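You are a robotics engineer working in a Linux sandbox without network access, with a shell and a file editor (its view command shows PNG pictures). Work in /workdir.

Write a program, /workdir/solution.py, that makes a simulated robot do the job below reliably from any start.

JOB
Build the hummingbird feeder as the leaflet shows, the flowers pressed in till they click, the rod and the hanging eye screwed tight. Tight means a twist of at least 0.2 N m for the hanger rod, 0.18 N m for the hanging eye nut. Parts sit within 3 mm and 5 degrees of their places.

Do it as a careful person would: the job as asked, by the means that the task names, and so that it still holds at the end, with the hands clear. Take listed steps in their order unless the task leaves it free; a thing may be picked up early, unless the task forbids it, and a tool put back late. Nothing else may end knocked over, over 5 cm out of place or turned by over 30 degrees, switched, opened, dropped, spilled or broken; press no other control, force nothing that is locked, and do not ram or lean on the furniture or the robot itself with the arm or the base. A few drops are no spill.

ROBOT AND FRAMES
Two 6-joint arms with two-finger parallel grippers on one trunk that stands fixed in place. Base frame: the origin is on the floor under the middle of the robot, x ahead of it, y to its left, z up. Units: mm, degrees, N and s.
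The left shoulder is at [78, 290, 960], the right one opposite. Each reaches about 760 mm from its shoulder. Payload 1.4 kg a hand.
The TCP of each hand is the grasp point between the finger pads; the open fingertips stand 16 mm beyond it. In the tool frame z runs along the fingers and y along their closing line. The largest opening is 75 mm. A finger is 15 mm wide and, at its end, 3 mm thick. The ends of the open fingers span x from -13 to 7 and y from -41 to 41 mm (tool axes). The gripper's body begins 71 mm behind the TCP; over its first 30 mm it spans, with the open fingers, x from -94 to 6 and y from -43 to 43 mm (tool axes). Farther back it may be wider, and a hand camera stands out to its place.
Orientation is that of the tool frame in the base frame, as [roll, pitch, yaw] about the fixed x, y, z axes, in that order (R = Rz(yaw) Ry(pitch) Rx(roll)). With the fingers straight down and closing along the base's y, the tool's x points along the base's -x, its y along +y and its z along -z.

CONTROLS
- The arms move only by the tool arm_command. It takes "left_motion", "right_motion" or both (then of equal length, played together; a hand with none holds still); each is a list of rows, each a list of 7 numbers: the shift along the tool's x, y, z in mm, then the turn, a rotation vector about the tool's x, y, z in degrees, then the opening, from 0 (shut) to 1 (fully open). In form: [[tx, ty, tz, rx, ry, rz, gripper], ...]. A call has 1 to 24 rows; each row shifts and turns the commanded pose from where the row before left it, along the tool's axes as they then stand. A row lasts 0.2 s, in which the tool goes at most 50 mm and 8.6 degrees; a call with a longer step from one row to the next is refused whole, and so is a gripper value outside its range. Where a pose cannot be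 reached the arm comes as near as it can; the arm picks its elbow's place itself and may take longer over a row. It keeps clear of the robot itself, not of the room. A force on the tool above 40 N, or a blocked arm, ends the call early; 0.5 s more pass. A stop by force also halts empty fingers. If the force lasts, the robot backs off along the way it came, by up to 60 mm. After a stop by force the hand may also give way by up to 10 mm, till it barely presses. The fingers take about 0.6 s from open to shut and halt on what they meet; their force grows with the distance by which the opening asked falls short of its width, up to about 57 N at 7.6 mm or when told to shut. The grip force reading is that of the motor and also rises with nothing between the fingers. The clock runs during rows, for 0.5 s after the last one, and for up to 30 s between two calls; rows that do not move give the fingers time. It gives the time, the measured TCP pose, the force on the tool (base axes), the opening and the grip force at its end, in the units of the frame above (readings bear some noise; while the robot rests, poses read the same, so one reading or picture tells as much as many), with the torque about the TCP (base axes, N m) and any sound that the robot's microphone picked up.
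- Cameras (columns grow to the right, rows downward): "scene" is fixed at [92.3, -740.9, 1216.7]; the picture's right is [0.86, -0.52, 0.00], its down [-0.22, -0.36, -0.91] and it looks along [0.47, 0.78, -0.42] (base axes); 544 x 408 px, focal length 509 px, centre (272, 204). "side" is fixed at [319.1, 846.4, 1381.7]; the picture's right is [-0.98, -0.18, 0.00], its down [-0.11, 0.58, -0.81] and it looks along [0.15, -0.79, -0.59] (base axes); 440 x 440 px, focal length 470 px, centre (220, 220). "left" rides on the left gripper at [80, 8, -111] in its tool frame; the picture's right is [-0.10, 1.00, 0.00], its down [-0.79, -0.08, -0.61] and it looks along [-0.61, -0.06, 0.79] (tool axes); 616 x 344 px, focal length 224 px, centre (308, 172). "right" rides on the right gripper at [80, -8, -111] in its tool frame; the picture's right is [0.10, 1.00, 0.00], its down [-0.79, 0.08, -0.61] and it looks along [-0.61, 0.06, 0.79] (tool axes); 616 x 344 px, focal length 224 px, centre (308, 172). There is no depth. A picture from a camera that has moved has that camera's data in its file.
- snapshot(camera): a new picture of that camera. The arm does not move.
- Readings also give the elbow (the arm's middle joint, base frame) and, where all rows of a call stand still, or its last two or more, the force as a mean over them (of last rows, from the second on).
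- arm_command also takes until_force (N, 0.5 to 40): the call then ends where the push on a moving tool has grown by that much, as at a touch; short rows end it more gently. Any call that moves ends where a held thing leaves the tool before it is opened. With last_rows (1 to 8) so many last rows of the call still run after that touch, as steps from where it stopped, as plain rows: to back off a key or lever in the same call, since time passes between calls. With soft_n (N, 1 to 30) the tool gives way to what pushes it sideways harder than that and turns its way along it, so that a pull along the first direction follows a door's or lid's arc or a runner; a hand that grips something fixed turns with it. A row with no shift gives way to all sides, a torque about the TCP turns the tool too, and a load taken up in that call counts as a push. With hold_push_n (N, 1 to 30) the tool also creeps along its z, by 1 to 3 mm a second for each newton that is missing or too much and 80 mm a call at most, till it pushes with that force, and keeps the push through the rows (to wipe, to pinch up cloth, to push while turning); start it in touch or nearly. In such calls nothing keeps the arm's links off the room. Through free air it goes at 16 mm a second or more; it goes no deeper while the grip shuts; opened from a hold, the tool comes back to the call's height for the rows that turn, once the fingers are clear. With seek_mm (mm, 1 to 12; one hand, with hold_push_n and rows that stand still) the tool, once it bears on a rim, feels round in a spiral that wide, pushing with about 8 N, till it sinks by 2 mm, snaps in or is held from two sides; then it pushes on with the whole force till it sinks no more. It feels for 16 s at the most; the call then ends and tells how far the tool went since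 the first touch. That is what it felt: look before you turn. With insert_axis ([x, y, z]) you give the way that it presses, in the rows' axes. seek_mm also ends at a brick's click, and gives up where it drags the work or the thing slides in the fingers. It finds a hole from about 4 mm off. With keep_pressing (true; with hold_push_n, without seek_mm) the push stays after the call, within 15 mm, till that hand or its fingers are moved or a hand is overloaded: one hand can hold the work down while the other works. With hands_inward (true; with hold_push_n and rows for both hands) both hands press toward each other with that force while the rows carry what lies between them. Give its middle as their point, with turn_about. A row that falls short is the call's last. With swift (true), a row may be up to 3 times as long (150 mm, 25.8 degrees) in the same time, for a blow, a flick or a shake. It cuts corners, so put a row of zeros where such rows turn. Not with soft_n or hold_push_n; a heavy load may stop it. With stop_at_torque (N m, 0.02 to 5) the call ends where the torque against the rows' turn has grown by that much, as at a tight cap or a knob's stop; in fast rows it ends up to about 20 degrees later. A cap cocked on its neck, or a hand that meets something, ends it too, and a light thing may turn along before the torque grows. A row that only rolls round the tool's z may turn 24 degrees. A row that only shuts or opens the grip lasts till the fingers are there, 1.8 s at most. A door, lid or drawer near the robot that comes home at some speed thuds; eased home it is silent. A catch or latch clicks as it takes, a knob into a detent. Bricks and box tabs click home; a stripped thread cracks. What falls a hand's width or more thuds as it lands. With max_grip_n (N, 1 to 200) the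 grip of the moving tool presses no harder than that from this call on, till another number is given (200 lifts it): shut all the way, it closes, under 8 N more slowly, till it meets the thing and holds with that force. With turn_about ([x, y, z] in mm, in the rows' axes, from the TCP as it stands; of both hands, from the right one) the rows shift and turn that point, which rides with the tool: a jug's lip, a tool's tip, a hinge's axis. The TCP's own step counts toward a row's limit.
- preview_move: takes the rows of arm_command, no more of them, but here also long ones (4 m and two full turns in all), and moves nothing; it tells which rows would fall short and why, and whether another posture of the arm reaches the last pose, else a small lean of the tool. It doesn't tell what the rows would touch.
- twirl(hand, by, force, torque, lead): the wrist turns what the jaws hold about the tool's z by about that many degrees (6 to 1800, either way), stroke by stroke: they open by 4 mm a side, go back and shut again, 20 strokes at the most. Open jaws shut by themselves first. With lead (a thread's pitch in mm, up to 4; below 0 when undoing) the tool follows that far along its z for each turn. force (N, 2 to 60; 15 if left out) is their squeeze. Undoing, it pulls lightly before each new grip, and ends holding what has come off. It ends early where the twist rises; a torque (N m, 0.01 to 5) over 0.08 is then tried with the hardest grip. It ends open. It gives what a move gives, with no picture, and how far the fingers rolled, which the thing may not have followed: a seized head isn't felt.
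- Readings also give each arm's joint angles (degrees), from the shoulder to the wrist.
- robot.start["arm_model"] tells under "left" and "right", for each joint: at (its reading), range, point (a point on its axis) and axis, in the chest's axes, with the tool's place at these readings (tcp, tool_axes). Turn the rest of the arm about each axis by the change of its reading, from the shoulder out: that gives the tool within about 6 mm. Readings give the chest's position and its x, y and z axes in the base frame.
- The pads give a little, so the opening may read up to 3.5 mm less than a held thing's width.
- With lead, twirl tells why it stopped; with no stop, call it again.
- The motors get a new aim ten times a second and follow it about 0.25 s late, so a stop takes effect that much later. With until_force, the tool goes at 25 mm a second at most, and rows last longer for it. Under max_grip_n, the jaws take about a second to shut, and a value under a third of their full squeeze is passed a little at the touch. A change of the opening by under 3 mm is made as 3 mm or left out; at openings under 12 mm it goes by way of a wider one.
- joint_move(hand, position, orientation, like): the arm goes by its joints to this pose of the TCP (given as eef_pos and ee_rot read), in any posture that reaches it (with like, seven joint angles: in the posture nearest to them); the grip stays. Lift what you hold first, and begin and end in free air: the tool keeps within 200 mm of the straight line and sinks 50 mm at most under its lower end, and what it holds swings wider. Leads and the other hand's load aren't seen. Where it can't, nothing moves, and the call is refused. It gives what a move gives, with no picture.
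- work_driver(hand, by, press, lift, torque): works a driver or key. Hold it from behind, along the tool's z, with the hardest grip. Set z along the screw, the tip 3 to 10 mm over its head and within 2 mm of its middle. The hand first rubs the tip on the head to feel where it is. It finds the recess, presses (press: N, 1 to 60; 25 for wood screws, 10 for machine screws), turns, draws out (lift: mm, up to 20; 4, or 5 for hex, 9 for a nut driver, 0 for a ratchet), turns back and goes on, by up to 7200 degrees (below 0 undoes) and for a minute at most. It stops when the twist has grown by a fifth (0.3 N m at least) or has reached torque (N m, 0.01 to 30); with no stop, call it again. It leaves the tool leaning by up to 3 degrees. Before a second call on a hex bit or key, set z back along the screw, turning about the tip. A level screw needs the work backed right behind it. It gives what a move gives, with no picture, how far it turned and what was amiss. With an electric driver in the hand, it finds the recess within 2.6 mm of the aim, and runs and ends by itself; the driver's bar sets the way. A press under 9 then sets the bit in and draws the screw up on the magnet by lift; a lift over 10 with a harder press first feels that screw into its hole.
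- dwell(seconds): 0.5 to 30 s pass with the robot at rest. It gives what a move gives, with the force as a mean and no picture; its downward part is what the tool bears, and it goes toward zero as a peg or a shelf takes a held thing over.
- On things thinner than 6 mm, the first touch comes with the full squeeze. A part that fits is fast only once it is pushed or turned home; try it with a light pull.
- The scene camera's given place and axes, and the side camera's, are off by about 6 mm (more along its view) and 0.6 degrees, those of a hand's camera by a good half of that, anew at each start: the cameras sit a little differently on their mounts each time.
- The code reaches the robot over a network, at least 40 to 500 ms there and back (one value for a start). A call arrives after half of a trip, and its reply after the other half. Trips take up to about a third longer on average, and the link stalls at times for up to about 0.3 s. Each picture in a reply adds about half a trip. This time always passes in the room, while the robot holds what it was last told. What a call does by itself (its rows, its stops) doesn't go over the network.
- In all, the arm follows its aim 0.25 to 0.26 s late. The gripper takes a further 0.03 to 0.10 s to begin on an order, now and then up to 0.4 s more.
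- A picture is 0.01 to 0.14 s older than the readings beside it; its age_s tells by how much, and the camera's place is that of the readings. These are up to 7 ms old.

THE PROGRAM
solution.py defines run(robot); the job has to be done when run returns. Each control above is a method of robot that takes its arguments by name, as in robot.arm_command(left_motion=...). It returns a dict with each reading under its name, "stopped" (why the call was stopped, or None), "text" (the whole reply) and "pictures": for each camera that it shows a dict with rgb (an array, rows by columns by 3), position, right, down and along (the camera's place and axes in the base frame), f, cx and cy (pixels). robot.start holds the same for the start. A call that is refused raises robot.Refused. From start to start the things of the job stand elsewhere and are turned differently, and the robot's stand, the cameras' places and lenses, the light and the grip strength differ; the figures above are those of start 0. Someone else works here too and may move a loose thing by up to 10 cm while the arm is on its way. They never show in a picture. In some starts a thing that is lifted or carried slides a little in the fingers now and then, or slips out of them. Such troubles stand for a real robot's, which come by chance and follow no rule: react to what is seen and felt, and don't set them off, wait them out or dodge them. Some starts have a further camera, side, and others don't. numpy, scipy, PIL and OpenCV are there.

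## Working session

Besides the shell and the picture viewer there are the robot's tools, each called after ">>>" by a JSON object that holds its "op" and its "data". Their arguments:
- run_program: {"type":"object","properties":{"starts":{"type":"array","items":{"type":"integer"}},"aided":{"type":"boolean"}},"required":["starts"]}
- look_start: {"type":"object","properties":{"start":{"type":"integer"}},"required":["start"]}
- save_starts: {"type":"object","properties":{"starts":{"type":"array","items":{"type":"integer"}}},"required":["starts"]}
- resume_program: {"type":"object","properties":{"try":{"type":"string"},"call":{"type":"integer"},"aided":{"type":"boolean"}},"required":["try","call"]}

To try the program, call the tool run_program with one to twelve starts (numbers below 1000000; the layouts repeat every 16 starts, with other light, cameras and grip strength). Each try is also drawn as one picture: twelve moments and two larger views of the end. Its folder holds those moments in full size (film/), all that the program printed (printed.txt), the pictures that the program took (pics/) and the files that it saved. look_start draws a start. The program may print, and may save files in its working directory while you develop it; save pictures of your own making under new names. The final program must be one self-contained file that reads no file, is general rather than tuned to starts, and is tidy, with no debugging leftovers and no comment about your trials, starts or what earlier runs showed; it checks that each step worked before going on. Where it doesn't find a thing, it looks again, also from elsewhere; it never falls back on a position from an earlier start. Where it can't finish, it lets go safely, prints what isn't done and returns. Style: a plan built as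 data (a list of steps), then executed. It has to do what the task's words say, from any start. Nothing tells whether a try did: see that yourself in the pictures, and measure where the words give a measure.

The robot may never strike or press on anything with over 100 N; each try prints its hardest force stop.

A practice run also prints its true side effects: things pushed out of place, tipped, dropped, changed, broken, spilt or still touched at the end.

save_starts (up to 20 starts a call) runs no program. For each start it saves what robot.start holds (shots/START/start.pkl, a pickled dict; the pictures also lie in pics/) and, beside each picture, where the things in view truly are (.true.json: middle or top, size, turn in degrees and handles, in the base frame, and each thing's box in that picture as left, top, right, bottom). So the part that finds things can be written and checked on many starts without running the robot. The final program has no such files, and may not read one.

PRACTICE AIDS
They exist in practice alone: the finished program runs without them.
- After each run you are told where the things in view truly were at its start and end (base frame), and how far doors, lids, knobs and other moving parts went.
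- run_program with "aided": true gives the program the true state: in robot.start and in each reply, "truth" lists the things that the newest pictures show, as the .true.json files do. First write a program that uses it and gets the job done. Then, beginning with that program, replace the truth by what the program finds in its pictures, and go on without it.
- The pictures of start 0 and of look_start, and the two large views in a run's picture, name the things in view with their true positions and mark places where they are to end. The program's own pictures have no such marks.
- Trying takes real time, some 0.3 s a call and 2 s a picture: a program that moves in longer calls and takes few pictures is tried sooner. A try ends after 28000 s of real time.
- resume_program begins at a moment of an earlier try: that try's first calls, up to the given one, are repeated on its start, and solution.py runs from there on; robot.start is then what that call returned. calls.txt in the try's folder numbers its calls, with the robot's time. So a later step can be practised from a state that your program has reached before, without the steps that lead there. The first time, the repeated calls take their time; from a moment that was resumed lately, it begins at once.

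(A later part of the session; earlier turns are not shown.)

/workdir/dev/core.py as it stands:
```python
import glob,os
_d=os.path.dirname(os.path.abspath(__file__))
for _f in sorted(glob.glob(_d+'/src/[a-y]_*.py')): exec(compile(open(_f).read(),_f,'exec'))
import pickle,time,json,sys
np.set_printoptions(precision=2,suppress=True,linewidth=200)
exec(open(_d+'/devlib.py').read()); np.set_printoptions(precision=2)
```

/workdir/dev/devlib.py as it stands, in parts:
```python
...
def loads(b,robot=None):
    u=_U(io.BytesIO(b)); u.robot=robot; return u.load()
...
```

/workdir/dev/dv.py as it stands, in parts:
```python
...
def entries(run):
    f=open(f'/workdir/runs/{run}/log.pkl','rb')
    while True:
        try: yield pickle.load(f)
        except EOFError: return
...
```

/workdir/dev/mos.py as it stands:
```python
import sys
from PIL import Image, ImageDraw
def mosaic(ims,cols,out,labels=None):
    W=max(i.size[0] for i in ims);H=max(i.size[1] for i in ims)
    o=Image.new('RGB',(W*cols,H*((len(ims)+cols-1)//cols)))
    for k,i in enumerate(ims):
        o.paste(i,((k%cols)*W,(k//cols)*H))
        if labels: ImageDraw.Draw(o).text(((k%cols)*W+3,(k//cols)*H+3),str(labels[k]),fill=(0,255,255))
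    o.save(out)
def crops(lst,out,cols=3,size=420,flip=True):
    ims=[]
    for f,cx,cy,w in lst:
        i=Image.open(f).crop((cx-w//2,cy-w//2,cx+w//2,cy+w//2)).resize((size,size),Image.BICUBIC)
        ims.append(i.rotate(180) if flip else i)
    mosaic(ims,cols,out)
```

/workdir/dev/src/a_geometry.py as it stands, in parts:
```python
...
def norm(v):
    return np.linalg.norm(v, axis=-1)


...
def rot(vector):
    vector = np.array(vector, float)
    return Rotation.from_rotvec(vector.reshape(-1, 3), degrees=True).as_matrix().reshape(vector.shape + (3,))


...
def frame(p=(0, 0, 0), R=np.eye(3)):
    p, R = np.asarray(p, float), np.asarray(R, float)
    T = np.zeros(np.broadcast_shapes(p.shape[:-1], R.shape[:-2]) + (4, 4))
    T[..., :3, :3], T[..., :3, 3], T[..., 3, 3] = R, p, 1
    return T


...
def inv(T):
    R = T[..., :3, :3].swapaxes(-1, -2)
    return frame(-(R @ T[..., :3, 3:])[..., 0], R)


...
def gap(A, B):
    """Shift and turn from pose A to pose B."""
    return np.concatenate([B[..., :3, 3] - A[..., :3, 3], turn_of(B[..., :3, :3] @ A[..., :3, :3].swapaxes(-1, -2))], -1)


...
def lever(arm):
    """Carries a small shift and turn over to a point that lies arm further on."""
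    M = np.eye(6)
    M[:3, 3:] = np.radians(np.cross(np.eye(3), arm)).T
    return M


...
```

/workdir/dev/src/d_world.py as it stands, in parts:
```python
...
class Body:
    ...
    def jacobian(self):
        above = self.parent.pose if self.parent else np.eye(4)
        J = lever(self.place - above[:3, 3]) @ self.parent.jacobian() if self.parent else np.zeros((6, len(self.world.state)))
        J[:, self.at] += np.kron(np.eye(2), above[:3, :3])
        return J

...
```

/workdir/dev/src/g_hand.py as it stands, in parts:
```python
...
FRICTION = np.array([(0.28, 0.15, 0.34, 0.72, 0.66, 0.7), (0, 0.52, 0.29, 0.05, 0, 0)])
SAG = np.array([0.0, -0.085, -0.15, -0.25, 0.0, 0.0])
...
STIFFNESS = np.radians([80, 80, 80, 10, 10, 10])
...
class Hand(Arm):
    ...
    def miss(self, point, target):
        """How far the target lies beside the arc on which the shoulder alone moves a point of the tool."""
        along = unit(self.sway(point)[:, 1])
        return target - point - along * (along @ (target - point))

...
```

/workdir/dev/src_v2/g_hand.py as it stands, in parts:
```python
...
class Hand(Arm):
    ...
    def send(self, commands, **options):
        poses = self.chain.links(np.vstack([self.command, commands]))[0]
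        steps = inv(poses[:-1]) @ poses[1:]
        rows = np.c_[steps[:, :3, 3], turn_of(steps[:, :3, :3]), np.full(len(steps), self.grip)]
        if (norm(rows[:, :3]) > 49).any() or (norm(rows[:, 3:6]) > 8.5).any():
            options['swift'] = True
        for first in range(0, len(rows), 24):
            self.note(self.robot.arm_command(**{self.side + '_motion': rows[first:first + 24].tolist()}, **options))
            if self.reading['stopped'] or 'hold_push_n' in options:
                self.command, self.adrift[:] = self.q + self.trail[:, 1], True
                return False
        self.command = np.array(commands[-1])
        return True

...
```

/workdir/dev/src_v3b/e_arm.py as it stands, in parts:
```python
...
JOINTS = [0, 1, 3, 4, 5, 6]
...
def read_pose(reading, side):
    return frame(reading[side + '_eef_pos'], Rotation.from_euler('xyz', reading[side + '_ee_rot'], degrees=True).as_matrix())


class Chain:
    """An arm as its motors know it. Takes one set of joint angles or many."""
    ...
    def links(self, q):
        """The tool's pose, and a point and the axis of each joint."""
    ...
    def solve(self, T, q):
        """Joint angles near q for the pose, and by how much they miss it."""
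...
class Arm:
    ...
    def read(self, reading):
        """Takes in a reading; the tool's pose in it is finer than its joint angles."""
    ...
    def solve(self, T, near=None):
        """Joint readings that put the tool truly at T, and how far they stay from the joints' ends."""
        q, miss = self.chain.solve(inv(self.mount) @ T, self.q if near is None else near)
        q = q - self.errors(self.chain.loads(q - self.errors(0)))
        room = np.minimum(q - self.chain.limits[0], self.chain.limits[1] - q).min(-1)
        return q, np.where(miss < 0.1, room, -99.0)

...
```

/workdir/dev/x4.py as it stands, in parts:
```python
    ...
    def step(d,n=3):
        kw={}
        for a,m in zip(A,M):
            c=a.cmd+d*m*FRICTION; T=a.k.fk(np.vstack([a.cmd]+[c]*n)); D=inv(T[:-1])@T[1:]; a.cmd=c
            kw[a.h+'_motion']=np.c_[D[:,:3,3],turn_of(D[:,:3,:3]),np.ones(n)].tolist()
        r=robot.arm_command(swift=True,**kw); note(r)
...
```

```bash
cd /workdir/dev; cat > /tmp/a.py <<'E'
from dv import *
np.set_printoptions(precision=1,suppress=True,linewidth=200)
T={}
for e in entries('016_start3'):
    if e[0]=='start':
        st=e[3]; T={s:read_pose(st,s) for s in ('left','right')}; last=st
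    if e[1]>330: break
    if e[0]=='arm_command':
        last=e[3]
        for r in e[2].get('left_motion',[]): T['left']=T['left']@frame(r[:3],rot(r[3:6]))
    if e[0]=='snapshot' and e[4] is not None and e[2]['camera']=='left' and (e[1]<125 or e[1]%5==0):
        h=loads(e[4]).left; q=np.array(last['left_joint angles'])[JOINTS]
        print(e[1],'FKcmd-T',gap(T['left'],h.chain.links(h.command)[0]),'FKq-read',gap(read_pose(last,'left'),h.chain.links(q)[0]),'q-read',h.q-q,'cmd-q',h.command-h.q)
E
python3 - < /tmp/a.py | head -120
```

```text
2 FKcmd-T [ 0.  -0.1 -0.2  0.  -0.   0. ] FKq-read [-0.1 -0.1  0.2  0.   0.  -0. ] q-read [-0.  0.  0. -0.  0. -0.] cmd-q [ 0.1  1.  -1.2  0.7 -0.8  0.3]
4 FKcmd-T [ 0.1 -0.1 -0.2  0.  -0.   0. ] FKq-read [ 0.2 -0.6 -0.5 -0.   0.   0. ] q-read [-0.1 -0.1 -0.   0.   0.  -0. ] cmd-q [ 0.5  0.8 -0.6 -0.7  0.8  1. ]
10 FKcmd-T [ 0.2 -0.  -0.3  0.  -0.   0. ] FKq-read [ 0.1  0.3 -0.1 -0.  -0.   0.1] q-read [ 0. -0. -0.  0. -0. -0.] cmd-q [-0.2  0.8 -0.1 -0.9  0.7 -0.9]
12 FKcmd-T [ 0.1 -0.1 -0.2  0.  -0.   0. ] FKq-read [ 0.6  0.1 -0.  -0.  -0.1  0. ] q-read [ 0.  -0.   0.   0.1  0.  -0. ] cmd-q [-0.7 -1.4  0.1 -0.3 -1.   0.1]
14 FKcmd-T [ 0.1 -0.  -0.2  0.  -0.   0. ] FKq-read [-0.1 -0.  -0.3  0.   0.   0. ] q-read [-0. -0. -0.  0. -0. -0.] cmd-q [-0.6  1.2  0.4 -0.7 -0.8 -1.1]
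16 FKcmd-T [ 0.1 -0.  -0.2  0.  -0.   0. ] FKq-read [ 0.2  0.1 -0.4  0.1  0.   0. ] q-read [-0.  -0.1  0.   0.  -0.  -0. ] cmd-q [-0.4  1.1  0.4 -0.6 -0.6 -0.7]
22 FKcmd-T [ 0.1 -0.  -0.2  0.  -0.   0. ] FKq-read [ 0.4 -0.1 -0.1 -0.  -0.   0. ] q-read [-0. -0.  0.  0.  0. -0.] cmd-q [-0.3 -2.2 -0.8  0.5 -0.6  0.5]
25 FKcmd-T [ 0.2 -0.  -0.3  0.  -0.   0. ] FKq-read [ 0.  -0.5 -0.1 -0.1 -0.   0. ] q-read [-0. -0.  0.  0.  0. -0.] cmd-q [ 0.   0.9 -0.5 -0.6 -0.5 -0.8]
28 FKcmd-T [ 0.2 -0.  -0.3  0.  -0.   0. ] FKq-read [-0.  -0.3  0.3 -0.1 -0.  -0. ] q-read [-0.  0.  0.  0.  0. -0.] cmd-q [-0.4 -2.4  0.8 -0.8 -0.7 -0.7]
31 FKcmd-T [ 0.2 -0.  -0.3  0.  -0.   0. ] FKq-read [-0.1 -0.4 -0.4  0.   0.  -0. ] q-read [-0. -0. -0.  0.  0. -0.] cmd-q [-0.4 -2.4  0.2  0.7 -0.6 -0.8]
34 FKcmd-T [ 0.2 -0.  -0.3  0.  -0.   0. ] FKq-read [-0.3 -0.  -0.3 -0.   0.  -0. ] q-read [-0. -0. -0. -0.  0.  0.] cmd-q [-0.3 -2.3  0.1 -0.5 -0.5  0.9]
37 FKcmd-T [ 0.2 -0.  -0.3  0.  -0.   0. ] FKq-read [ 0.3  0.  -0.2  0.  -0.   0. ] q-read [ 0. -0.  0.  0. -0.  0.] cmd-q [-0.3  1.7 -0.5  0.2 -0.5  0.7]
41 FKcmd-T [ 0.2 -0.  -0.3  0.  -0.   0. ] FKq-read [ 0.1 -0.1 -0.6  0.1  0.   0. ] q-read [-0.  -0.1  0.   0.  -0.  -0. ] cmd-q [-0.3  1.5 -1.3  0.6 -0.5  0.7]
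49 FKcmd-T [ 0.2 -0.  -0.3  0.  -0.   0. ] FKq-read [ 0.3 -0.3  0.   0.  -0.1  0. ] q-read [-0. -0.  0.  0. -0. -0.] cmd-q [-0.4 -2.1 -1.   0.8 -0.1 -0.7]
65 FKcmd-T [ 0.1 -0.1 -0.4  0.  -0.   0. ] FKq-read [-0.2 -0.  -0.8  0.   0.1  0.1] q-read [-0.  -0.1 -0.   0.  -0.  -0. ] cmd-q [-0.3 -1.   0.9 -1.   0.6  0.6]
68 FKcmd-T [ 0.1 -0.1 -0.4  0.  -0.   0. ] FKq-read [-0.1 -0.3 -0.  -0.  -0.  -0. ] q-read [-0. -0.  0.  0.  0.  0.] cmd-q [-0.2 -1.   0.8 -1.   0.6  0.6]
71 FKcmd-T [ 0.1 -0.1 -0.4  0.  -0.   0. ] FKq-read [-0.   0.2 -0.4 -0.  -0.   0.1] q-read [ 0. -0. -0.  0. -0. -0.] cmd-q [-0.2 -1.   0.8 -1.   0.6  0.6]
74 FKcmd-T [ 0.1 -0.1 -0.4  0.  -0.   0. ] FKq-read [ 0.1  0.  -0.2 -0.  -0.   0.1] q-read [ 0. -0. -0.  0. -0. -0.] cmd-q [-0.2 -1.   0.7 -1.   0.6  0.6]
77 FKcmd-T [ 0.1 -0.1 -0.4  0.  -0.   0. ] FKq-read [-0.2  0.1 -0.7  0.   0.  -0. ] q-read [-0. -0. -0.  0.  0.  0.] cmd-q [-0.2 -1.   0.7 -1.   0.6  0.6]
80 FKcmd-T [ 0.1 -0.1 -0.4  0.  -0.   0. ] FKq-read [-0.1 -0.  -0.5  0.   0.  -0. ] q-read [-0. -0. -0. -0.  0.  0.] cmd-q [-0.2 -1.   0.7 -1.   0.6  0.6]
86 FKcmd-T [ 0.1 -0.1 -0.4  0.  -0.   0. ] FKq-read [ 0.  -0.5  0.1 -0.  -0.  -0. ] q-read [-0. -0.  0.  0.  0. -0.] cmd-q [-0.1 -0.9  0.5 -0.9  0.6  0.5]
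91 FKcmd-T [ 0.2 -0.  -0.3  0.  -0.   0. ] FKq-read [ 0.7 -0.1 -0.2 -0.  -0.1  0.1] q-read [ 0.  -0.   0.   0.1 -0.  -0. ] cmd-q [ 0.5  1.6 -1.1  0.8 -0.4 -0.7]
93 FKcmd-T [ 0.2 -0.  -0.3  0.  -0.   0. ] FKq-read [-0.   0.  -0.4 -0.   0.  -0. ] q-read [ 0. -0. -0.  0.  0.  0.] cmd-q [ 0.4  1.6  0.6 -0.4  0.7 -0.9]
97 FKcmd-T [ 0.2 -0.  -0.3  0.  -0.   0. ] FKq-read [ 0.4  0.  -0.1 -0.  -0.1  0. ] q-read [ 0.  -0.   0.   0.1 -0.   0. ] cmd-q [ 0.2 -2.7 -1.5  0.8  0.6 -0.6]
99 FKcmd-T [ 0.1 -0.  -0.2  0.  -0.   0. ] FKq-read [ 0.2 -0.2 -0.2 -0.   0.  -0. ] q-read [-0. -0.  0.  0.  0.  0.] cmd-q [ 0.2  0.9 -0.8 -0.3  0.2 -0.3]
105 FKcmd-T [ 0.1 -0.1 -0.2  0.  -0.   0. ] FKq-read [-0.3 -0.2 -0.2 -0.  -0.   0.1] q-read [-0.  0. -0.  0.  0. -0.] cmd-q [ 0.2 -1.5 -1.2  1.1  0.7  0.6]
107 FKcmd-T [ 0.1 -0.1 -0.3  0.  -0.   0. ] FKq-read [ 0.1  0.  -0.3 -0.   0.   0.1] q-read [ 0. -0. -0.  0.  0. -0.] cmd-q [ 0.5 -2.1  1.5 -1.  -0.6 -0.2]
109 FKcmd-T [ 0.2 -0.1 -0.3  0.  -0.   0. ] FKq-read [ 0.2 -0.4 -0.1 -0.  -0.  -0. ] q-read [-0. -0.  0.  0.  0. -0.] cmd-q [ 0.7 -1.8  2.6 -2.9  0.9  0.8]
111 FKcmd-T [ 0.2 -0.  -0.3  0.  -0.   0. ] FKq-read [-0.3  0.2 -0.8  0.   0.1 -0. ] q-read [ 0.  -0.1 -0.  -0.   0.   0. ] cmd-q [ 0.5  0.4  1.  -2.8  1.  -0.4]
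115 FKcmd-T [ 0.2 -0.  -0.3  0.  -0.   0. ] FKq-read [ 0.1  0.2 -0.5  0.1  0.   0.1] q-read [ 0.  -0.1  0.   0.  -0.1 -0. ] cmd-q [ 0.  -1.7  1.  -1.4  0.8 -0.3]
117 FKcmd-T [ 0.1 -0.  -0.2  0.  -0.   0. ] FKq-read [ 0.4 -0.3 -0.1 -0.  -0.1 -0. ] q-read [-0.  -0.   0.   0.1  0.   0. ] cmd-q [-1.   0.6  0.9 -1.6 -1.5 -0.4]
120 FKcmd-T [ 0.1 -0.  -0.2  0.  -0.   0. ] FKq-read [ 0.  -0.3  0.1 -0.  -0.1 -0. ] q-read [-0.  0. -0.  0.  0.  0.] cmd-q [-1.   0.5  2.3 -1.8 -1.4 -1.4]
123 FKcmd-T [ 0.1 -0.  -0.2  0.  -0.   0. ] FKq-read [ 0.1 -0.4 -0.4 -0.   0.  -0. ] q-read [-0.  -0.1 -0.   0.   0.  -0. ] cmd-q [-1.  -2.1  2.3 -0.9  0.4 -1.3]
135 FKcmd-T [ 0.1 -0.  -0.2  0.  -0.   0. ] FKq-read [ 0.2 -0.2  0.2 -0.  -0.1 -0.1] q-read [-0.  0.  0.  0.  0.  0.] cmd-q [-0.9 -2.   2.2 -1.8 -1.6 -1.3]
150 FKcmd-T [ 0.1 -0.  -0.2  0.  -0.   0. ] FKq-read [-0.1 -0.1 -0.2 -0.  -0.   0. ] q-read [ 0. -0. -0.  0.  0. -0.] cmd-q [-0.7 -2.8  2.8 -1.9 -1.  -1. ]
165 FKcmd-T [ 0.1 -0.  -0.2  0.  -0.   0. ] FKq-read [ 0.5 -0.3 -0.4  0.   0.  -0. ] q-read [-0.1 -0.1  0.   0.  -0.  -0. ] cmd-q [-0.5  1.2  1.2 -1.4 -0.2 -0.6]
185 FKcmd-T [ 0.2 -0.  -0.4  0.  -0.   0. ] FKq-read [ 0.5 -0.5 -0.1 -0.1 -0.1  0.1] q-read [ 0.  -0.   0.   0.1 -0.  -0. ] cmd-q [ 0.5 -1.   4.6 -3.9  1.1 -0.3]
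205 FKcmd-T [ 0.2 -0.  -0.5  0.  -0.   0. ] FKq-read [ 0.2 -0.3 -0.1 -0.  -0.1 -0. ] q-read [-0. -0.  0.  0. -0.  0.] cmd-q [ 0.6 -5.   6.2 -4.3  1.1  0.6]
225 FKcmd-T [ 0.1 -0.  -0.2  0.  -0.   0. ] FKq-read [ 0.3 -0.2 -0.3  0.  -0.1 -0. ] q-read [-0. -0.  0.  0.  0. -0.] cmd-q [ 0.1 -0.4  3.3 -2.6  0.5 -1. ]
235 FKcmd-T [ 0.1 -0.  -0.2  0.  -0.   0. ] FKq-read [-0.  -0.  -0.4 -0.   0.1  0.1] q-read [ 0.  -0.1  0.   0.   0.  -0. ] cmd-q [-0.1 -0.2  2.5 -2.8  0.1 -0.7]
240 FKcmd-T [ 0.1 -0.1 -0.2  0.  -0.   0. ] FKq-read [ 0.4 -0.4  0.  -0.  -0.1  0.1] q-read [-0.  0.  0.  0.  0. -0.] cmd-q [ 0.4 -4.   2.7 -1.6 -0.8  0.6]
265 FKcmd-T [ 0.1 -0.  -0.2  0.  -0.   0. ] FKq-read [ 0.2  0.   0.1 -0.  -0.1  0. ] q-read [ 0.  0.  0.  0.  0. -0.] cmd-q [ 0.2 -0.6  3.4 -1.5  0.5 -1. ]
295 FKcmd-T [ 0.1 -0.  -0.2  0.  -0.   0. ] FKq-read [ 0.1 -0.  -0.3 -0.   0.1  0.1] q-read [ 0. -0.  0.  0.  0. -0.] cmd-q [-0.6 -4.2  4.4 -1.6  0.4 -0.8]
315 FKcmd-T [ 0.1 -0.  -0.2  0.  -0.   0. ] FKq-read [ 0.4 -0.2  0.1  0.1 -0.1  0. ] q-read [-0.  0.  0.  0. -0. -0.] cmd-q [-0.6 -4.3  5.3 -2.9  0.5  0.4]
```

```bash
cd /workdir/dev; cat > /tmp/a.py <<'E'
from dv import *
np.set_printoptions(precision=1,suppress=True,linewidth=200)
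import sys
for run in ('016_start3',):
  for e in entries(run):
    if e[0]=='start': last=e[3]
    if e[1]>330: break
    if e[0]=='arm_command': last=e[3]
    if e[0]=='snapshot' and e[4] is not None and e[2]['camera']=='left' and (e[1]<125 or e[1]%5==0):
        h=loads(e[4]).left; T,J=h.chain.jacobian(h.q)
        w=np.r_[np.array(last['left_contact_force'])/np.radians(1000),last['left_ft_torque']]
        lead=-(w@J)/STIFFNESS
        print(e[1],'cmd-q',h.command-h.q,'lead',lead,'diff',h.command-h.q-lead, 'cart',J@(h.command-h.q-lead))
E
python3 - < /tmp/a.py | head -120
```

```text
2 cmd-q [ 0.1  1.  -1.2  0.7 -0.8  0.3] lead [ 0.1 -0.2 -0.7 -4.1 -0.5  0.3] diff [ 0.1  1.1 -0.5  4.9 -0.3  0.1] cart [-16.8  -5.    0.4  -1.5   5.3  -0. ]
4 cmd-q [ 0.5  0.8 -0.6 -0.7  0.8  1. ] lead [-0.  -0.4 -0.9 -5.5  0.1  0.3] diff [0.5 1.2 0.3 4.7 0.7 0.7] cart [-20.6  -2.3 -11.2   0.5   6.2   0.3]
10 cmd-q [-0.2  0.8 -0.1 -0.9  0.7 -0.9] lead [-0.  -0.3 -0.7 -4.9  0.2  0. ] diff [-0.1  1.1  0.5  4.   0.6 -0.9] cart [-16.   13.9 -11.6   3.5   4.4  -0.6]
12 cmd-q [-0.7 -1.4  0.1 -0.3 -1.   0.1] lead [-0.   0.2  0.6  3.5  0.2  0.1] diff [-0.7 -1.6 -0.5 -3.8 -1.1  0.1] cart [21.3  2.  12.9 -0.9 -5.9  0.5]
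14 cmd-q [-0.6  1.2  0.4 -0.7 -0.8 -1.1] lead [ 0.2  0.2  0.2  0.  -0.9 -0.2] diff [-0.8  1.   0.2 -0.8  0.1 -0.9] cart [-0.7  6.3 -7.   0.2  0.4 -0. ]
16 cmd-q [-0.4  1.1  0.4 -0.6 -0.6 -0.7] lead [ 0.2  0.  -0.2 -1.7 -0.9 -0.1] diff [-0.6  1.1  0.7  1.1  0.3 -0.6] cart [-12.5   4.9  -9.2   0.2   2.9   0. ]
22 cmd-q [-0.3 -2.2 -0.8  0.5 -0.6  0.5] lead [-0.1 -0.6 -0.3  0.7  0.2  0.2] diff [-0.2 -1.6 -0.5 -0.2 -0.8  0.3] cart [ 8.8 -0.8 12.  -0.7 -2.4  0.4]
25 cmd-q [ 0.   0.9 -0.5 -0.6 -0.5 -0.8] lead [ 0.2 -0.2 -0.4 -3.2 -0.8 -0. ] diff [-0.2  1.1 -0.   2.6  0.4 -0.8] cart [-9.5  9.4 -8.9  2.3  2.9 -0.5]
28 cmd-q [-0.4 -2.4  0.8 -0.8 -0.7 -0.7] lead [ 0.1  0.1  1.   8.2 -0.4  0.1] diff [-0.5 -2.6 -0.2 -9.  -0.3 -0.8] cart [ 40.1 -19.4  21.7  -6.1 -10.1  -0.4]
31 cmd-q [-0.4 -2.4  0.2  0.7 -0.6 -0.8] lead [-0.4  0.2  1.   7.9  1.3 -0.2] diff [ 0.1 -2.6 -0.8 -7.2 -1.9 -0.6] cart [ 31.1 -25.2  23.5  -6.9  -8.2  -1. ]
34 cmd-q [-0.3 -2.3  0.1 -0.5 -0.5  0.9] lead [-0.5  0.   0.7  6.2  1.2 -0.1] diff [ 0.2 -2.3 -0.6 -6.7 -1.8  1. ] cart [ 26.8 -24.5  21.   -6.5  -7.2   0.5]
37 cmd-q [-0.3  1.7 -0.5  0.2 -0.5  0.7] lead [-0.2  0.3  0.3  1.   0.3  0.2] diff [-0.1  1.4 -0.8 -0.8 -0.8  0.5] cart [ 2.9 -3.6 -7.6 -0.9  0.3  0.5]
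41 cmd-q [-0.3  1.5 -1.3  0.6 -0.5  0.7] lead [-0.1 -0.6 -0.9 -5.3 -0.1 -0.1] diff [-0.2  2.1 -0.4  5.9 -0.4  0.8] cart [-24.5  14.2 -14.9   3.5   6.9   0.9]
49 cmd-q [-0.4 -2.1 -1.   0.8 -0.1 -0.7] lead [-0.  -0.6 -0.1  1.9  0.  -0.2] diff [-0.3 -1.5 -0.9 -1.  -0.1 -0.5] cart [11.6 -3.4 15.3 -1.7 -2.9 -0.2]
65 cmd-q [-0.3 -1.   0.9 -1.   0.6  0.6] lead [ 0.   0.1  0.6  2.8 -0.1  0. ] diff [-0.3 -1.1  0.3 -3.8  0.7  0.6] cart [12.1 -3.3 14.3 -2.3 -4.1  1.2]
68 cmd-q [-0.2 -1.   0.8 -1.   0.6  0.6] lead [-0.1  0.   0.4  1.7  0.6  0.1] diff [-0.1 -1.   0.5 -2.7 -0.   0.5] cart [ 6.5 -3.7  9.5 -2.  -2.6  0.4]
71 cmd-q [-0.2 -1.   0.8 -1.   0.6  0.6] lead [-0.1  0.   0.2  0.8  0.2 -0.1] diff [-0.1 -1.   0.6 -1.8  0.4  0.7] cart [ 4.2 -0.8  6.6 -1.4 -1.9  0.9]
74 cmd-q [-0.2 -1.   0.7 -1.   0.6  0.6] lead [ 0.1  0.1  0.5  2.3 -0.5  0.3] diff [-0.3 -1.1  0.3 -3.3  1.1  0.4] cart [11.4 -1.1 12.5 -1.6 -3.8  1.4]
77 cmd-q [-0.2 -1.   0.7 -1.   0.6  0.6] lead [-0.1  0.3  0.7  2.9  0.6 -0.1] diff [-0.  -1.2  0.  -3.9 -0.   0.7] cart [11.6 -7.2 16.5 -3.  -4.1  0.5]
80 cmd-q [-0.2 -1.   0.7 -1.   0.6  0.6] lead [-0.1  0.1  0.4  2.1  0.6 -0. ] diff [-0.  -1.   0.2 -3.1  0.   0.6] cart [ 8.5 -5.1 12.1 -2.3 -3.1  0.5]
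86 cmd-q [-0.1 -0.9  0.5 -0.9  0.6  0.5] lead [ 0.2  0.3  0.4  1.4 -0.7  0.2] diff [-0.3 -1.2  0.1 -2.3  1.3  0.3] cart [ 9.7  0.5 11.8 -1.1 -3.3  1.5]
91 cmd-q [ 0.5  1.6 -1.1  0.8 -0.4 -0.7] lead [-0.2 -0.3 -0.6 -3.6  0.5 -0.3] diff [ 0.7  1.9 -0.5  4.4 -0.9 -0.4] cart [-20.9   2.3 -12.2   2.1   5.4  -1.3]
93 cmd-q [ 0.4  1.6  0.6 -0.4  0.7 -0.9] lead [ 0.   0.6  0.4  0.9  0.1 -0.5] diff [ 0.4  1.   0.2 -1.3  0.6 -0.4] cart [ 2.  -2.2 -8.5  0.5 -0.5 -0.6]
97 cmd-q [ 0.2 -2.7 -1.5  0.8  0.6 -0.6] lead [-0.1 -1.3 -0.7 -0.1  0.5  0.1] diff [ 0.4 -1.5 -0.8  0.8  0.1 -0.7] cart [ 1.8 -3.6 15.1 -0.6 -1.3 -1.1]
99 cmd-q [ 0.2  0.9 -0.8 -0.3  0.2 -0.3] lead [-0.1 -0.2 -0.3 -1.2  0.5 -0.2] diff [ 0.3  1.1 -0.6  0.9 -0.3 -0.1] cart [-2.5 -3.  -4.7 -0.4  1.4 -0.4]
105 cmd-q [ 0.2 -1.5 -1.2  1.1  0.7  0.6] lead [ 0.  -0.3 -0.2  0.4  0.1  0.3] diff [ 0.2 -1.2 -1.   0.7  0.6  0.2] cart [ 1.8  0.5 11.5  0.7 -1.4  0.2]
107 cmd-q [ 0.5 -2.1  1.5 -1.  -0.6 -0.2] lead [ 0.1  0.2  0.7  3.4 -0.5 -0. ] diff [ 0.4 -2.2  0.8 -4.4 -0.1 -0.2] cart [14.9 -9.1  9.5 -2.3 -5.4 -0.6]
109 cmd-q [ 0.7 -1.8  2.6 -2.9  0.9  0.8] lead [ 0.2  0.1  0.5  2.2 -0.6  0.3] diff [ 0.6 -1.9  2.1 -5.   1.5  0.5] cart [ 8.2 -3.1  9.5 -1.5 -4.7  0.8]
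111 cmd-q [ 0.5  0.4  1.  -2.8  1.  -0.4] lead [ 0.  -0.  -0.4 -1.6 -0.   0.1] diff [ 0.5  0.4  1.4 -1.2  1.  -0.5] cart [-6.3  4.1 -4.9  1.3  0.  -0.3]
115 cmd-q [ 0.  -1.7  1.  -1.4  0.8 -0.3] lead [-0.1 -0.5 -0.4 -1.3  0.6 -0.2] diff [ 0.1 -1.2  1.3 -0.1  0.2 -0.1] cart [-5.4  2.7  0.5  0.2 -0.1 -0.1]
117 cmd-q [-1.   0.6  0.9 -1.6 -1.5 -0.4] lead [-0.3  0.  -0.7 -4.8  0.5  1.1] diff [-0.7  0.6  1.6  3.3 -2.  -1.5] cart [-19.5  -9.9  -3.   -4.1   3.4  -0.5]
120 cmd-q [-1.   0.5  2.3 -1.8 -1.4 -1.4] lead [ 0.1  0.3  0.2 -0.1  0.4 -0.4] diff [-1.1  0.2  2.  -1.7 -1.7 -1.1] cart [-5.5  0.9 -5.6 -1.7 -0.8  0.3]
123 cmd-q [-1.  -2.1  2.3 -0.9  0.4 -1.3] lead [ 0.2  0.1  0.3  1.7 -0.4 -0.2] diff [-1.2 -2.2  2.  -2.6  0.8 -1.1] cart [-0.6 11.   4.2  2.  -2.5  0.1]
135 cmd-q [-0.9 -2.   2.2 -1.8 -1.6 -1.3] lead [ 0.1 -0.2  0.2  2.4 -0.7 -0.5] diff [-0.9 -1.8  2.  -4.2 -1.  -0.8] cart [ 6.5  7.7  4.   1.  -4.3  0.3]
150 cmd-q [-0.7 -2.8  2.8 -1.9 -1.  -1. ] lead [ 0.1 -0.2  0.3  3.  -0.8 -0.6] diff [-0.9 -2.5  2.5 -4.9 -0.2 -0.4] cart [ 7.1  9.6  6.1  2.1 -4.6  0.5]
165 cmd-q [-0.5  1.2  1.2 -1.4 -0.2 -0.6] lead [-0.3  0.2 -0.2 -1.8  1.2  0.2] diff [-0.2  1.1  1.4  0.4 -1.4 -0.9] cart [-10.4  -7.1  -8.   -2.4   1.6  -0.4]
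185 cmd-q [ 0.5 -1.   4.6 -3.9  1.1 -0.3] lead [ 0.1 -0.2 -0.6 -5.2  0.1 -0.9] diff [ 0.4 -0.8  5.2  1.3  1.   0.6] cart [-16.3  19.2 -13.3   5.1   2.7   0.2]
205 cmd-q [ 0.6 -5.   6.2 -4.3  1.1  0.6] lead [ 0.1 -0.5 -0.   2.4  0.4  0.5] diff [ 0.6 -4.5  6.2 -6.7  0.7  0.2] cart [  5.3 -11.7   9.9  -3.6  -3.6  -0.3]
225 cmd-q [ 0.1 -0.4  3.3 -2.6  0.5 -1. ] lead [-0.2 -0.  -0.2 -1.4  0.9 -0.3] diff [ 0.2 -0.4  3.5 -1.2 -0.3 -0.7] cart [-15.5  -1.4  -9.6  -0.3   2.   -0.9]
235 cmd-q [-0.1 -0.2  2.5 -2.8  0.1 -0.7] lead [-0.2  1.1  0.5 -1.9 -0.5  0.1] diff [ 0.1 -1.3  2.  -0.9  0.6 -0.8] cart [-5.6  2.   1.2  0.5  0.  -0.9]
240 cmd-q [ 0.4 -4.   2.7 -1.6 -0.8  0.6] lead [-0.2 -0.3 -0.2  0.2  0.6 -0.2] diff [ 0.6 -3.7  2.9 -1.9 -1.4  0.8] cart [-1.8 -8.2  9.8 -1.5 -2.7  0.3]
265 cmd-q [ 0.2 -0.6  3.4 -1.5  0.5 -1. ] lead [ 0.2 -0.3 -0.5 -3.2 -0.3 -0.2] diff [ 0.  -0.4  3.9  1.7  0.8 -0.8] cart [-26.7   2.8 -10.1   0.8   5.4  -0.7]
295 cmd-q [-0.6 -4.2  4.4 -1.6  0.4 -0.8] lead [-0.2  0.5  1.1  7.4  0.5 -0.5] diff [-0.4 -4.6  3.3 -9.  -0.1 -0.3] cart [ 31.5   3.   15.5  -0.1 -10.3   0.1]
315 cmd-q [-0.6 -4.3  5.3 -2.9  0.5  0.4] lead [-0.3  0.2  0.7  5.4  1.1 -0.3] diff [-0.2 -4.5  4.6 -8.3 -0.5  0.8] cart [22.4 -0.5 11.5 -0.6 -8.4  0.9]
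```

```bash
cd /workdir/dev; cat > /tmp/a.py <<'E'
from dv import *
import collections,re
for e in entries('016_start3'):
    if e[1] in (106,108): print(e[3]['text']); print([k for k in e[3]])
    if e[1]>110: break
C=collections.Counter()
for s in (0,1,2,3,4,5,6,7,9,11,12,15):
  for e in entries(f'016_start{s}'):
    if e[0]=='arm_command':
        for l in e[3]['text'].split('\n'):
            if not l.startswith(('time','left_','right_','chest')) and 'joints allow' not in l: C[s,re.sub(r'[-0-9.]+','#',l)[:160]]+=1
for k,v in C.items(): print(k,v)
E
python3 - < /tmp/a.py | head -120
```

```text
time: 186.7
left_eef_pos: [365.3, 165.8, 876.3]
left_ee_rot: [-179.4, 12.3, 160.5]
left_contact_force: [2.6, -0.7, 0.3]
left_mean force: [2.7, -0.7, 0.14]
left_ft_torque: [0.04, 0.05, 0.02]
left_grip_width: 75.0
left_finger_force: 0.0
left_joint angles: [23.3, 15.6, 0.0, 110.0, 42.1, 90.2, 3.8]
left_elbow: [143.9, 263.8, 1214.0]
right_eef_pos: [250.0, -382.2, 989.7]
right_ee_rot: [-178.4, -0.7, 178.9]
right_contact_force: [0.9, -0.1, 0.1]
right_mean force: [0.81, -0.11, 0.37]
right_ft_torque: [0.01, -0.03, -0.03]
right_grip_width: 51.1
right_finger_force: 0.1
right_joint angles: [-18.4, -5.0, 0.0, 107.4, 77.9, 91.8, -17.3]
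right_elbow: [57.0, -299.1, 1223.2]
left joints allow a turn about the tool's z of: [120.0, -120.0]
chest position: [0.1, -0.1, 959.7]
chest axes: [[1.0, 0.0, 0.0], [0.0, 1.0, 0.0], [0.0, 0.0, 1.0]]
['stopped', 'text', 'time', 'left_eef_pos', 'left_ee_rot', 'left_contact_force', 'left_mean force', 'left_ft_torque', 'left_grip_width', 'left_finger_force', 'left_joint angles', 'left_elbow', 'right_eef_pos', 'right_ee_rot', 'right_contact_force', 'right_mean force', 'right_ft_torque', 'right_grip_width', 'right_finger_force', 'right_joint angles', 'right_elbow', "left joints allow a turn about the tool's z of", 'chest position', 'chest axes', 'truth', 'pictures']
time: 192.8
left_eef_pos: [316.3, 177.9, 806.3]
left_ee_rot: [-177.0, 38.8, 168.3]
left_contact_force: [2.3, -0.1, -0.3]
left_mean force: [2.06, -0.14, -1.11]
left_ft_torque: [0.0, 0.04, -0.04]
left_grip_width: 49.9
left_finger_force: 0.1
left_joint angles: [27.7, -0.4, 0.0, 157.6, -15.6, 97.0, 12.5]
left_elbow: [75.9, 292.0, 1223.9]
right_eef_pos: [249.8, -382.2, 989.6]
right_ee_rot: [-178.4, -0.8, 178.9]
right_contact_force: [0.7, -0.6, -0.2]
right_mean force: [1.17, -0.07, 0.18]
right_ft_torque: [-0.04, -0.02, -0.03]
right_grip_width: 51.1
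right_finger_force: 0.0
right_joint angles: [-18.4, -5.0, 0.0, 107.4, 77.9, 91.8, -17.3]
right_elbow: [57.0, -299.1, 1223.2]
left joints allow a turn about the tool's z of: [140.0, 0.0]
chest position: [0.1, -0.1, 959.7]
chest axes: [[1.0, 0.0, 0.0], [0.0, 1.0, 0.0], [0.0, 0.0, 1.0]]
['stopped', 'text', 'time', 'left_eef_pos', 'left_ee_rot', 'left_contact_force', 'left_mean force', 'left_ft_torque', 'left_grip_width', 'left_finger_force', 'left_joint angles', 'left_elbow', 'right_eef_pos', 'right_ee_rot', 'right_contact_force', 'right_mean force', 'right_ft_torque', 'right_grip_width', 'right_finger_force', 'right_joint angles', 'right_elbow', "left joints allow a turn about the tool's z of", 'chest position', 'chest axes', 'truth', 'pictures']
(0, 'heard: snap') 4
(3, 'heard: snap') 4
(4, 'heard: snap') 4
(5, 'heard: thud') 1
(6, 'heard: snap') 3
(6, 'stops so far: #') 178
(6, 'stopped in row # (left hand): the arm was blocked (hand on something outside); the commanded pose is now the measured one') 2
(7, 'heard: snap') 4
(7, 'left hand out of reach, approached as far as the arm can: row # (row #: the arm would meet the other arm; short by # mm and # degrees)') 1
(7, 'left hand out of reach, approached as far as the arm can: row # (row #: joint # at its end (# is at the shoulder); short by # mm and # degrees)') 11
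(11, 'heard: snap') 4
(11, 'stops so far: #') 21
(11, 'stopped in row # (left hand): the arm was blocked (hand on something outside); the commanded pose is now the measured one') 4
(11, 'stops so far: #, the hardest at # N') 259
(11, 'stopped in row # (left hand): the force on the tool passed its limit at # N (the readings are from after the stop); the commanded pose is now the measured one') 2
(15, 'stopped in row # (left hand): the held thing left the tool; the commanded pose is now the measured one') 3
```

```bash
cd /workdir/dev; cat > /tmp/a.py <<'E'
from dv import *
D={}
for s in (0,1,2,3,4,5,6,7,9,11,12,15):
  for e in entries(f'016_start{s}'):
    if e[0]=='start':
        st=e[3]; C={k:Chain(st,k) for k in ('left','right')}; cmd={k:C[k].zero.copy() for k in C}; q={k:C[k].zero.copy() for k in C}
    if e[0]=='arm_command':
        for k in C:
            if k+'_motion' not in e[2]: continue
            T=C[k].links(cmd[k])[0]; P=[]; c=cmd[k]
            for r in e[2][k+'_motion']:
                T=T@frame(r[:3],rot(r[3:6])); P.append(T)
            cs=[]
            for T in P:
                for _ in range(6):
                    F,J=C[k].jacobian(c); g=gap(F,T)
                    if np.abs(g).max()<1e-3: break
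                    c=c+np.linalg.solve(J.T@J+1e-5*np.eye(6),J.T@g)
                cs.append(c)
            new=np.array(e[3][k+'_joint angles'])[JOINTS]; cs=np.array(cs)
            D.setdefault((s,k),[]).append((e[1],cs,q[k],new,bool(e[3]['stopped']),e[3]['time'],'out of reach' in e[3]['text']))
            q[k]=new; cmd[k]=new.copy() if e[3]['stopped'] else c
  for k in C: D[s,k]=(C[k].__dict__,D[s,k])
pickle.dump(D,open('/tmp/moves.pkl','wb'))
E
python3 - < /tmp/a.py
cat > /tmp/b.py <<'E'
from dv import *
np.set_printoptions(precision=2,suppress=True,linewidth=200)
D=pickle.load(open('/tmp/moves.pkl','rb'))
M={}
for key,(cd,L) in D.items():
    C=Chain.__new__(Chain); C.__dict__=cd; o=[]
    for n,cs,q0,q1,stop,t,oor in L:
        if stop: o.append(None); continue
        if len(cs)<7 or np.abs(cs[-1]-cs[-3]).max()>1e-2: continue
        load=C.loads(q1); f=FRICTION[0]+FRICTION[1]*np.abs(load); sag=SAG*load
        way=np.sign(q1-q0)*(np.abs(q1-q0)>1.5)
        way=way*(way*(cs[-1]-cs[int(len(cs)*0.5)])>-0.3)*(np.sign(cs[-1]-cs[0])==way)
        T,J=C.jacobian(q1)
        o.append((n,way,cs[-1]-q1-sag-way*f,np.linalg.solve(J,lever(T[:3,3]-(450,200,800))),J,T[2,3]))
    M[key]=o
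pickle.dump(M,open('/tmp/miss.pkl','wb'))
for key in ((0,'left'),(11,'left'),(1,'left')):
    print(key)
    for m in M[key][::3]:
        if m and np.abs(m[1]).sum()>2: print(m[0],m[1].astype(int),m[2]*np.abs(m[1]))
E
python3 - < /tmp/b.py | head -150
```

```text
(0, 'left')
1 [-1  0 -1  1  0 -1] [ 0.24 -0.   -0.44  0.22  0.    0.58]
11 [-1 -1  1 -1  0  0] [-0.19  0.06  0.26 -0.27  0.   -0.  ]
17 [ 0  1 -1 -1  0  0] [-0.    0.05  0.04  0.07  0.   -0.  ]
35 [ 0 -1  1 -1  0 -1] [-0.    0.19  0.28 -0.46 -0.   -0.01]
54 [-1 -1  1 -1 -1 -1] [ 0.08  0.14  0.27 -0.06  0.17  0.21]
99 [ 1  1  1 -1  0  0] [-0.03 -0.41  0.47 -0.1  -0.   -0.  ]
107 [ 0 -1 -1  1  0  0] [ 0.   -0.5   0.63 -0.54  0.   -0.  ]
128 [ 1 -1  1 -1  0  1] [ 0.04 -0.41  0.55  0.12  0.   -0.05]
161 [ 0  1  1 -1  0  0] [-0.    0.04  0.36  0.03  0.   -0.  ]
169 [-1  0  1 -1  0  1] [-0.05  0.    0.81 -0.52  0.   -0.16]
301 [ 0  0  1 -1  0  1] [-0.    0.    0.93 -0.74 -0.   -0.01]
309 [ 1  1 -1 -1  0  1] [ 0.16 -0.75  1.13 -0.67 -0.   -0.13]
439 [ 0 -1 -1  1  0  0] [ 0.    0.2   1.08 -1.52  0.    0.  ]
449 [ 1  1 -1  1  0 -1] [-0.57  0.42  1.31 -1.64 -0.   -0.33]
457 [ 0 -1 -1  1  0  0] [-0.   -0.51  1.9  -1.92  0.   -0.  ]
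534 [ 0 -1 -1  1  0  0] [-0.   -0.28  0.66 -1.07  0.   -0.  ]
558 [ 0  1 -1 -1  0  0] [-0.    0.2   0.6  -1.02  0.    0.  ]
564 [-1  0  1 -1 -1 -1] [ 0.15  0.    0.52 -1.4  -0.2   0.25]
633 [ 1 -1  0 -1  1  1] [ 0.34  0.55  0.   -1.45  0.35 -0.02]
667 [-1  1 -1  1 -1 -1] [ 0.6   0.41  2.96 -0.92  1.72  0.05]
(11, 'left')
1 [ 1  1 -1  1  0  1] [ 0.02  0.28 -0.39 -0.19  0.    0.06]
11 [-1 -1  1 -1  0  0] [ 0.28 -0.24  0.27 -0.1   0.    0.  ]
21 [ 0 -1 -1  1  0  0] [-0.   -0.49 -0.06 -0.24  0.   -0.  ]
63 [-1 -1  1 -1  1  1] [-0.14  2.42 -0.39  0.4   0.01  0.  ]
78 [ 1 -1  1  1  0  0] [ 0.25 -0.16  0.43  0.39  0.    0.  ]
113 [ 0 -1 -1  1  0  0] [ 0.    0.36 -0.46  0.33 -0.    0.  ]
124 [ 0  1 -1 -1  0  0] [0.   0.33 0.19 0.57 0.   0.  ]
313 [ 0  1 -1 -1 -1  1] [ 0.   -0.38 -1.22  0.39  0.59 -0.14]
321 [-1 -1  1  1  1 -1] [-0.07 -1.41  0.96 -0.87 -0.8   0.04]
338 [-1  0  1 -1  0  1] [ 0.3   0.   -0.84  0.49 -0.    0.46]
361 [ 0  1 -1 -1  0  0] [-0.   -0.47 -1.87  0.91 -0.   -0.  ]
388 [ 0 -1 -1  1  0  0] [ 0.   -1.26  0.06 -0.46  0.   -0.  ]
472 [ 0  1  1 -1  0  0] [ 0.   -1.64  0.05 -1.09 -0.    0.  ]
480 [ 0  1 -1 -1  0  0] [-0.   -1.05 -0.4   0.14 -0.   -0.  ]
487 [ 1  1 -1  0  0  1] [-0.09 -0.77 -0.88 -0.    0.    0.  ]
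510 [ 1 -1  0  1  0  1] [ 0.59 -0.98 -0.   -0.28 -0.    0.34]
524 [-1  0  0  0  1  1] [ 0.46 -0.    0.    0.   -0.92  0.12]
548 [-1  0  0  1  1  1] [ 0.53 -0.    0.   -0.47 -0.88  0.48]
574 [-1  0  0  1  1  1] [ 0.44 -0.    0.   -0.44 -0.89  0.23]
594 [ 0  0 -1 -1 -1 -1] [ 0.    0.    2.02 -2.39  1.18 -0.1 ]
597 [ 0  0  1  0 -1 -1] [ 0.    0.    1.2  -0.   -1.73 -0.33]
601 [-1  0  0  1  1  1] [ 0.43 -0.    0.   -0.8  -0.97  0.48]
611 [ 0  0 -1 -1 -1 -1] [ 0.    0.    3.11 -2.99  0.04 -2.  ]
618 [-1  1 -1 -1 -1 -1] [-0.06 -1.14 -0.17 -0.48 -0.26 -0.05]
661 [ 0  1 -1 -1  0  0] [ 0.   -0.84  0.44 -0.45  0.   -0.  ]
669 [-1  0  1  0  1  1] [-0.05  0.   -1.38 -0.    0.15 -0.12]
691 [ 0 -1  1  1  0  0] [ 0.   -0.93  0.68 -1.02  0.    0.  ]
(1, 'left')
1 [ 1  1 -1  1  0  1] [-0.12 -0.08 -0.06 -0.06  0.   -0.12]
11 [-1  1 -1 -1  0  0] [ 0.17  0.07  0.2   0.24  0.   -0.  ]
65 [ 1  0 -1 -1  0  1] [-0.38  0.   -0.49  0.25  0.    0.08]
73 [ 0 -1 -1  1  0  0] [ 0.   -0.11 -0.03 -0.4  -0.   -0.  ]
106 [-1 -1  1 -1  1  1] [ 0.11  2.19  0.09 -0.87 -0.1  -0.22]
112 [ 0 -1 -1  1  0  0] [ 0.    0.16  0.02  0.2  -0.   -0.  ]
118 [ 0  1  1 -1  0  0] [ 0.    0.13  0.17  0.11  0.   -0.  ]
136 [ 1 -1  1  1  0 -1] [ 0.31  0.95  0.7  -0.11 -0.   -0.06]
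146 [ 1 -1 -1  1  0  1] [ 0.25 -0.05  0.39 -0.69 -0.    0.23]
159 [-1  0  0  0  1  1] [ 0.55 -0.    0.    0.   -1.13  0.43]
183 [-1  0  0  0  1  1] [ 0.55 -0.    0.    0.   -1.18  0.33]
207 [-1  0  0  0  1  1] [ 0.52 -0.    0.    0.   -1.1   0.55]
228 [ 0  1 -1 -1  0 -1] [ 0.    3.18  2.91 -1.96  0.    0.09]
232 [ 0 -1  1  1  0  1] [ 0.   -0.26  0.84  0.07  0.    0.33]
248 [ 1 -1  1  0  0  0] [ 0.22  2.05  0.1  -0.   -0.   -0.  ]
271 [ 1  1 -1  0  0  0] [ 0.07 -0.23  2.21 -0.    0.    0.  ]
298 [ 0 -1  1 -1  0  0] [ 0.    0.23  0.26 -0.06  0.   -0.  ]
329 [ 1  1 -1 -1  0  1] [ 0.04  0.31 -0.12 -0.07 -0.    0.13]
382 [0 1 1 1 1 1] [ 0.   -0.41  0.93 -0.4   0.38  0.45]
399 [-1  0  0  0  1  1] [ 0.63 -0.    0.    0.   -1.1   0.59]
424 [-1  0  0  0  1  1] [ 0.61 -0.    0.    0.   -1.23  0.58]
452 [-1  0  0  0  1  1] [ 0.64 -0.    0.    0.   -1.18  0.5 ]
478 [-1 -1  0  0  0 -1] [ 0.19  0.81 -0.    0.    0.    0.02]
487 [ 0  0  0 -1 -1 -1] [ 0.    0.    0.   -1.67  1.66 -2.28]
495 [ 0 -1  1 -1  0  0] [ 0.    0.6  -0.78  0.5  -0.    0.  ]
```

```bash
cd /workdir/dev; cat > /tmp/b.py <<'E'
from dv import *
np.set_printoptions(precision=2,suppress=True,linewidth=200)
M=pickle.load(open('/tmp/miss.pkl','rb'))
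def ev(name,step,init):
    E=[];big=[]
    for key,L in M.items():
        if key[1]!='left': continue
        S=init()
        for m in L:
            if m is None: S=step(S,None); continue
            n,way,miss,A,J,z=m
            if np.abs(way).sum()==0 or (way[1:3]==0).all(): continue
            if abs(miss[1]*way[1])>1.9 and miss[1]*way[1]<0: continue
            S,e=step(S,m); x=norm((J@(e*np.abs(way)))[:3]); E.append(x)
            if key[0] in(0,3,11) and n>200: big.append(x)
    print(name,len(E),np.percentile(E,[50,70,80,90]),np.percentile(big,[50,70,80,90]))
def A(S,m):
    if m is None: return S
    n,way,miss,_,J,z=m; t,P=S; e=miss-way*t[:,0]-t[:,1]; c=np.clip(e,-.6,.6)
    for j in np.flatnonzero(way):
        row,sp=np.array([way[j],1.]),P[j]+np.diag([.02,.04])**2; g=sp@row/(row@sp@row+.22**2); t[j]+=g*c[j]; P[j]=sp-np.outer(g,row@sp)
    return (t,P),e
iA=lambda:(np.zeros((6,2)),np.array([np.diag([f,.15])**2 for f in (.1,.25,.2,.2,.15,.15)]))
ev('A',A,iA)
ev('none',lambda S,m:S if m is None else (S,m[2]),lambda:0)
def mkC(g,gf,G,thr):
    def C(S,m):
        if m is None: return S
        n,way,miss,A,J,z=m; f,o=S; e=(miss-way*f-A@o)*np.abs(way)
        c=np.clip(e,-thr,thr); f=f+gf*way*c; o=o+np.linalg.solve(A,g*c+G*(e-c))
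        return (f,o),e
    return C
for g in (.15,.25,.4):
  for gf in (.05,.12):
    for G in (0,.4,.8): ev(f'C {g} {gf} {G}',mkC(g,gf,G,.6),lambda:(np.zeros(6),np.zeros(6)))
def mkB(qt,qr,qs,clip):
    def B(S,m):
        x,P=S
        if m is None: return x,P+np.diag([0]*12+[9]*3+[.3]*3)
        n,way,miss,A,J,z=m; H=np.c_[np.diag(way),np.eye(6),A]; e=miss-H@x; k=way!=0; H=H[k]
        P=P+np.diag([.02]*6+[qs]*6+[qt]*3+[qr]*3)**2
        K=P@H.T@np.linalg.inv(H@P@H.T+.22**2*np.eye(k.sum())); x=x+K@np.clip(e[k],-clip,clip); P=P-K@H@P
        return (x,P),e
    return B
for qt,qr in ((.2,.02),(.4,.04),(.8,.08)):
  for clip in (.6,1.2): ev(f'B {qt} {qr} {clip}',mkB(qt,qr,.01,clip),lambda:(np.zeros(18),np.diag([.1,.25,.2,.2,.15,.15]+[.15]*6+[.1]*6)**2))
E
python3 - < /tmp/b.py | head -150
```

```text
A 1271 [2.73 4.31 6.19 9.55] [ 4.23  7.53  9.65 15.6 ]
none 1271 [ 3.13  5.07  7.28 11.28] [ 7.92 11.96 15.15 24.23]
C 0.15 0.05 0 1271 [2.48 3.88 5.56 9.24] [ 3.52  6.3   8.81 13.36]
C 0.15 0.05 0.4 1271 [2.51 3.84 5.26 8.11] [ 3.57  5.15  6.39 10.21]
C 0.15 0.05 0.8 1271 [2.7  4.09 5.17 7.25] [3.56 4.97 6.05 9.84]
C 0.15 0.12 0 1271 [2.57 4.   5.71 9.34] [ 3.77  6.96  9.04 13.24]
C 0.15 0.12 0.4 1271 [2.56 3.92 5.36 8.05] [ 3.54  5.38  6.64 10.69]
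C 0.15 0.12 0.8 1271 [2.73 4.19 5.37 7.44] [3.59 5.37 6.68 9.25]
C 0.25 0.05 0 1271 [2.46 3.93 5.51 8.97] [3.4  5.23 7.14 9.99]
C 0.25 0.05 0.4 1271 [2.53 3.86 5.16 7.82] [ 3.27  5.05  6.36 10.28]
C 0.25 0.05 0.8 1271 [2.67 4.03 5.23 7.35] [ 3.45  5.22  5.93 10.27]
C 0.25 0.12 0 1271 [2.51 4.03 5.48 9.25] [ 3.5   5.39  7.83 10.37]
C 0.25 0.12 0.4 1271 [2.53 3.98 5.32 7.99] [ 3.45  5.58  6.47 10.89]
C 0.25 0.12 0.8 1271 [2.74 4.11 5.43 7.36] [3.72 5.63 6.95 8.77]
C 0.4 0.05 0 1271 [2.51 3.99 5.44 8.67] [ 3.34  4.83  6.99 10.63]
C 0.4 0.05 0.4 1271 [2.53 3.94 5.29 7.81] [ 3.31  5.15  6.65 10.1 ]
C 0.4 0.05 0.8 1271 [2.71 4.21 5.36 7.23] [3.4  5.25 6.22 9.76]
C 0.4 0.12 0 1271 [2.56 4.19 5.66 8.83] [ 3.41  5.18  7.44 10.62]
C 0.4 0.12 0.4 1271 [2.6  4.07 5.41 8.03] [ 3.29  5.63  6.83 10.42]
C 0.4 0.12 0.8 1271 [2.77 4.28 5.67 7.67] [3.61 5.6  6.96 9.31]
B 0.2 0.02 0.6 1271 [2.38 3.72 5.13 7.68] [ 3.08  4.49  6.07 10.15]
B 0.2 0.02 1.2 1271 [2.39 3.8  5.16 7.86] [3.08 4.78 6.11 9.34]
B 0.4 0.04 0.6 1271 [2.41 3.69 5.17 7.72] [2.76 4.65 6.05 9.67]
B 0.4 0.04 1.2 1271 [2.45 3.82 5.17 7.85] [2.86 4.96 6.29 9.16]
B 0.8 0.08 0.6 1271 [2.49 3.93 5.15 8.18] [2.88 4.83 6.2  9.45]
B 0.8 0.08 1.2 1271 [2.56 3.97 5.21 8.03] [ 3.09  4.8   6.64 10.12]
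```

```bash
cd /workdir/dev; cat > /tmp/a.py <<'E'
from dv import *
import os
for d in sorted(glob.glob('/workdir/runs/0*/log.pkl')):
    run=d.split('/')[-2]
    if run>='015': continue
    if 'seek' not in open(d.replace('log.pkl','calls.txt')).read(): continue
    try:
      for e in entries(run):
        if e[0]=='arm_command' and 'seek_mm' in e[2]:
            print(run,e[1],e[2]['seek_mm'],e[2]['hold_push_n'],[l[:230] for l in e[3]['text'].split('\n') if not l.startswith(('time','left_','right_','chest')) and 'joints allow' not in l])
    except Exception as x: print(run,x)
E
timeout 500 python3 - < /tmp/a.py | head -60; head -5 /workdir/runs/016_start0/calls.txt
```

```text
1 3.1 s arm_command
2 3.6 s snapshot
3 12.5 s arm_command
4 13.0 s snapshot
5 17.2 s arm_command
```

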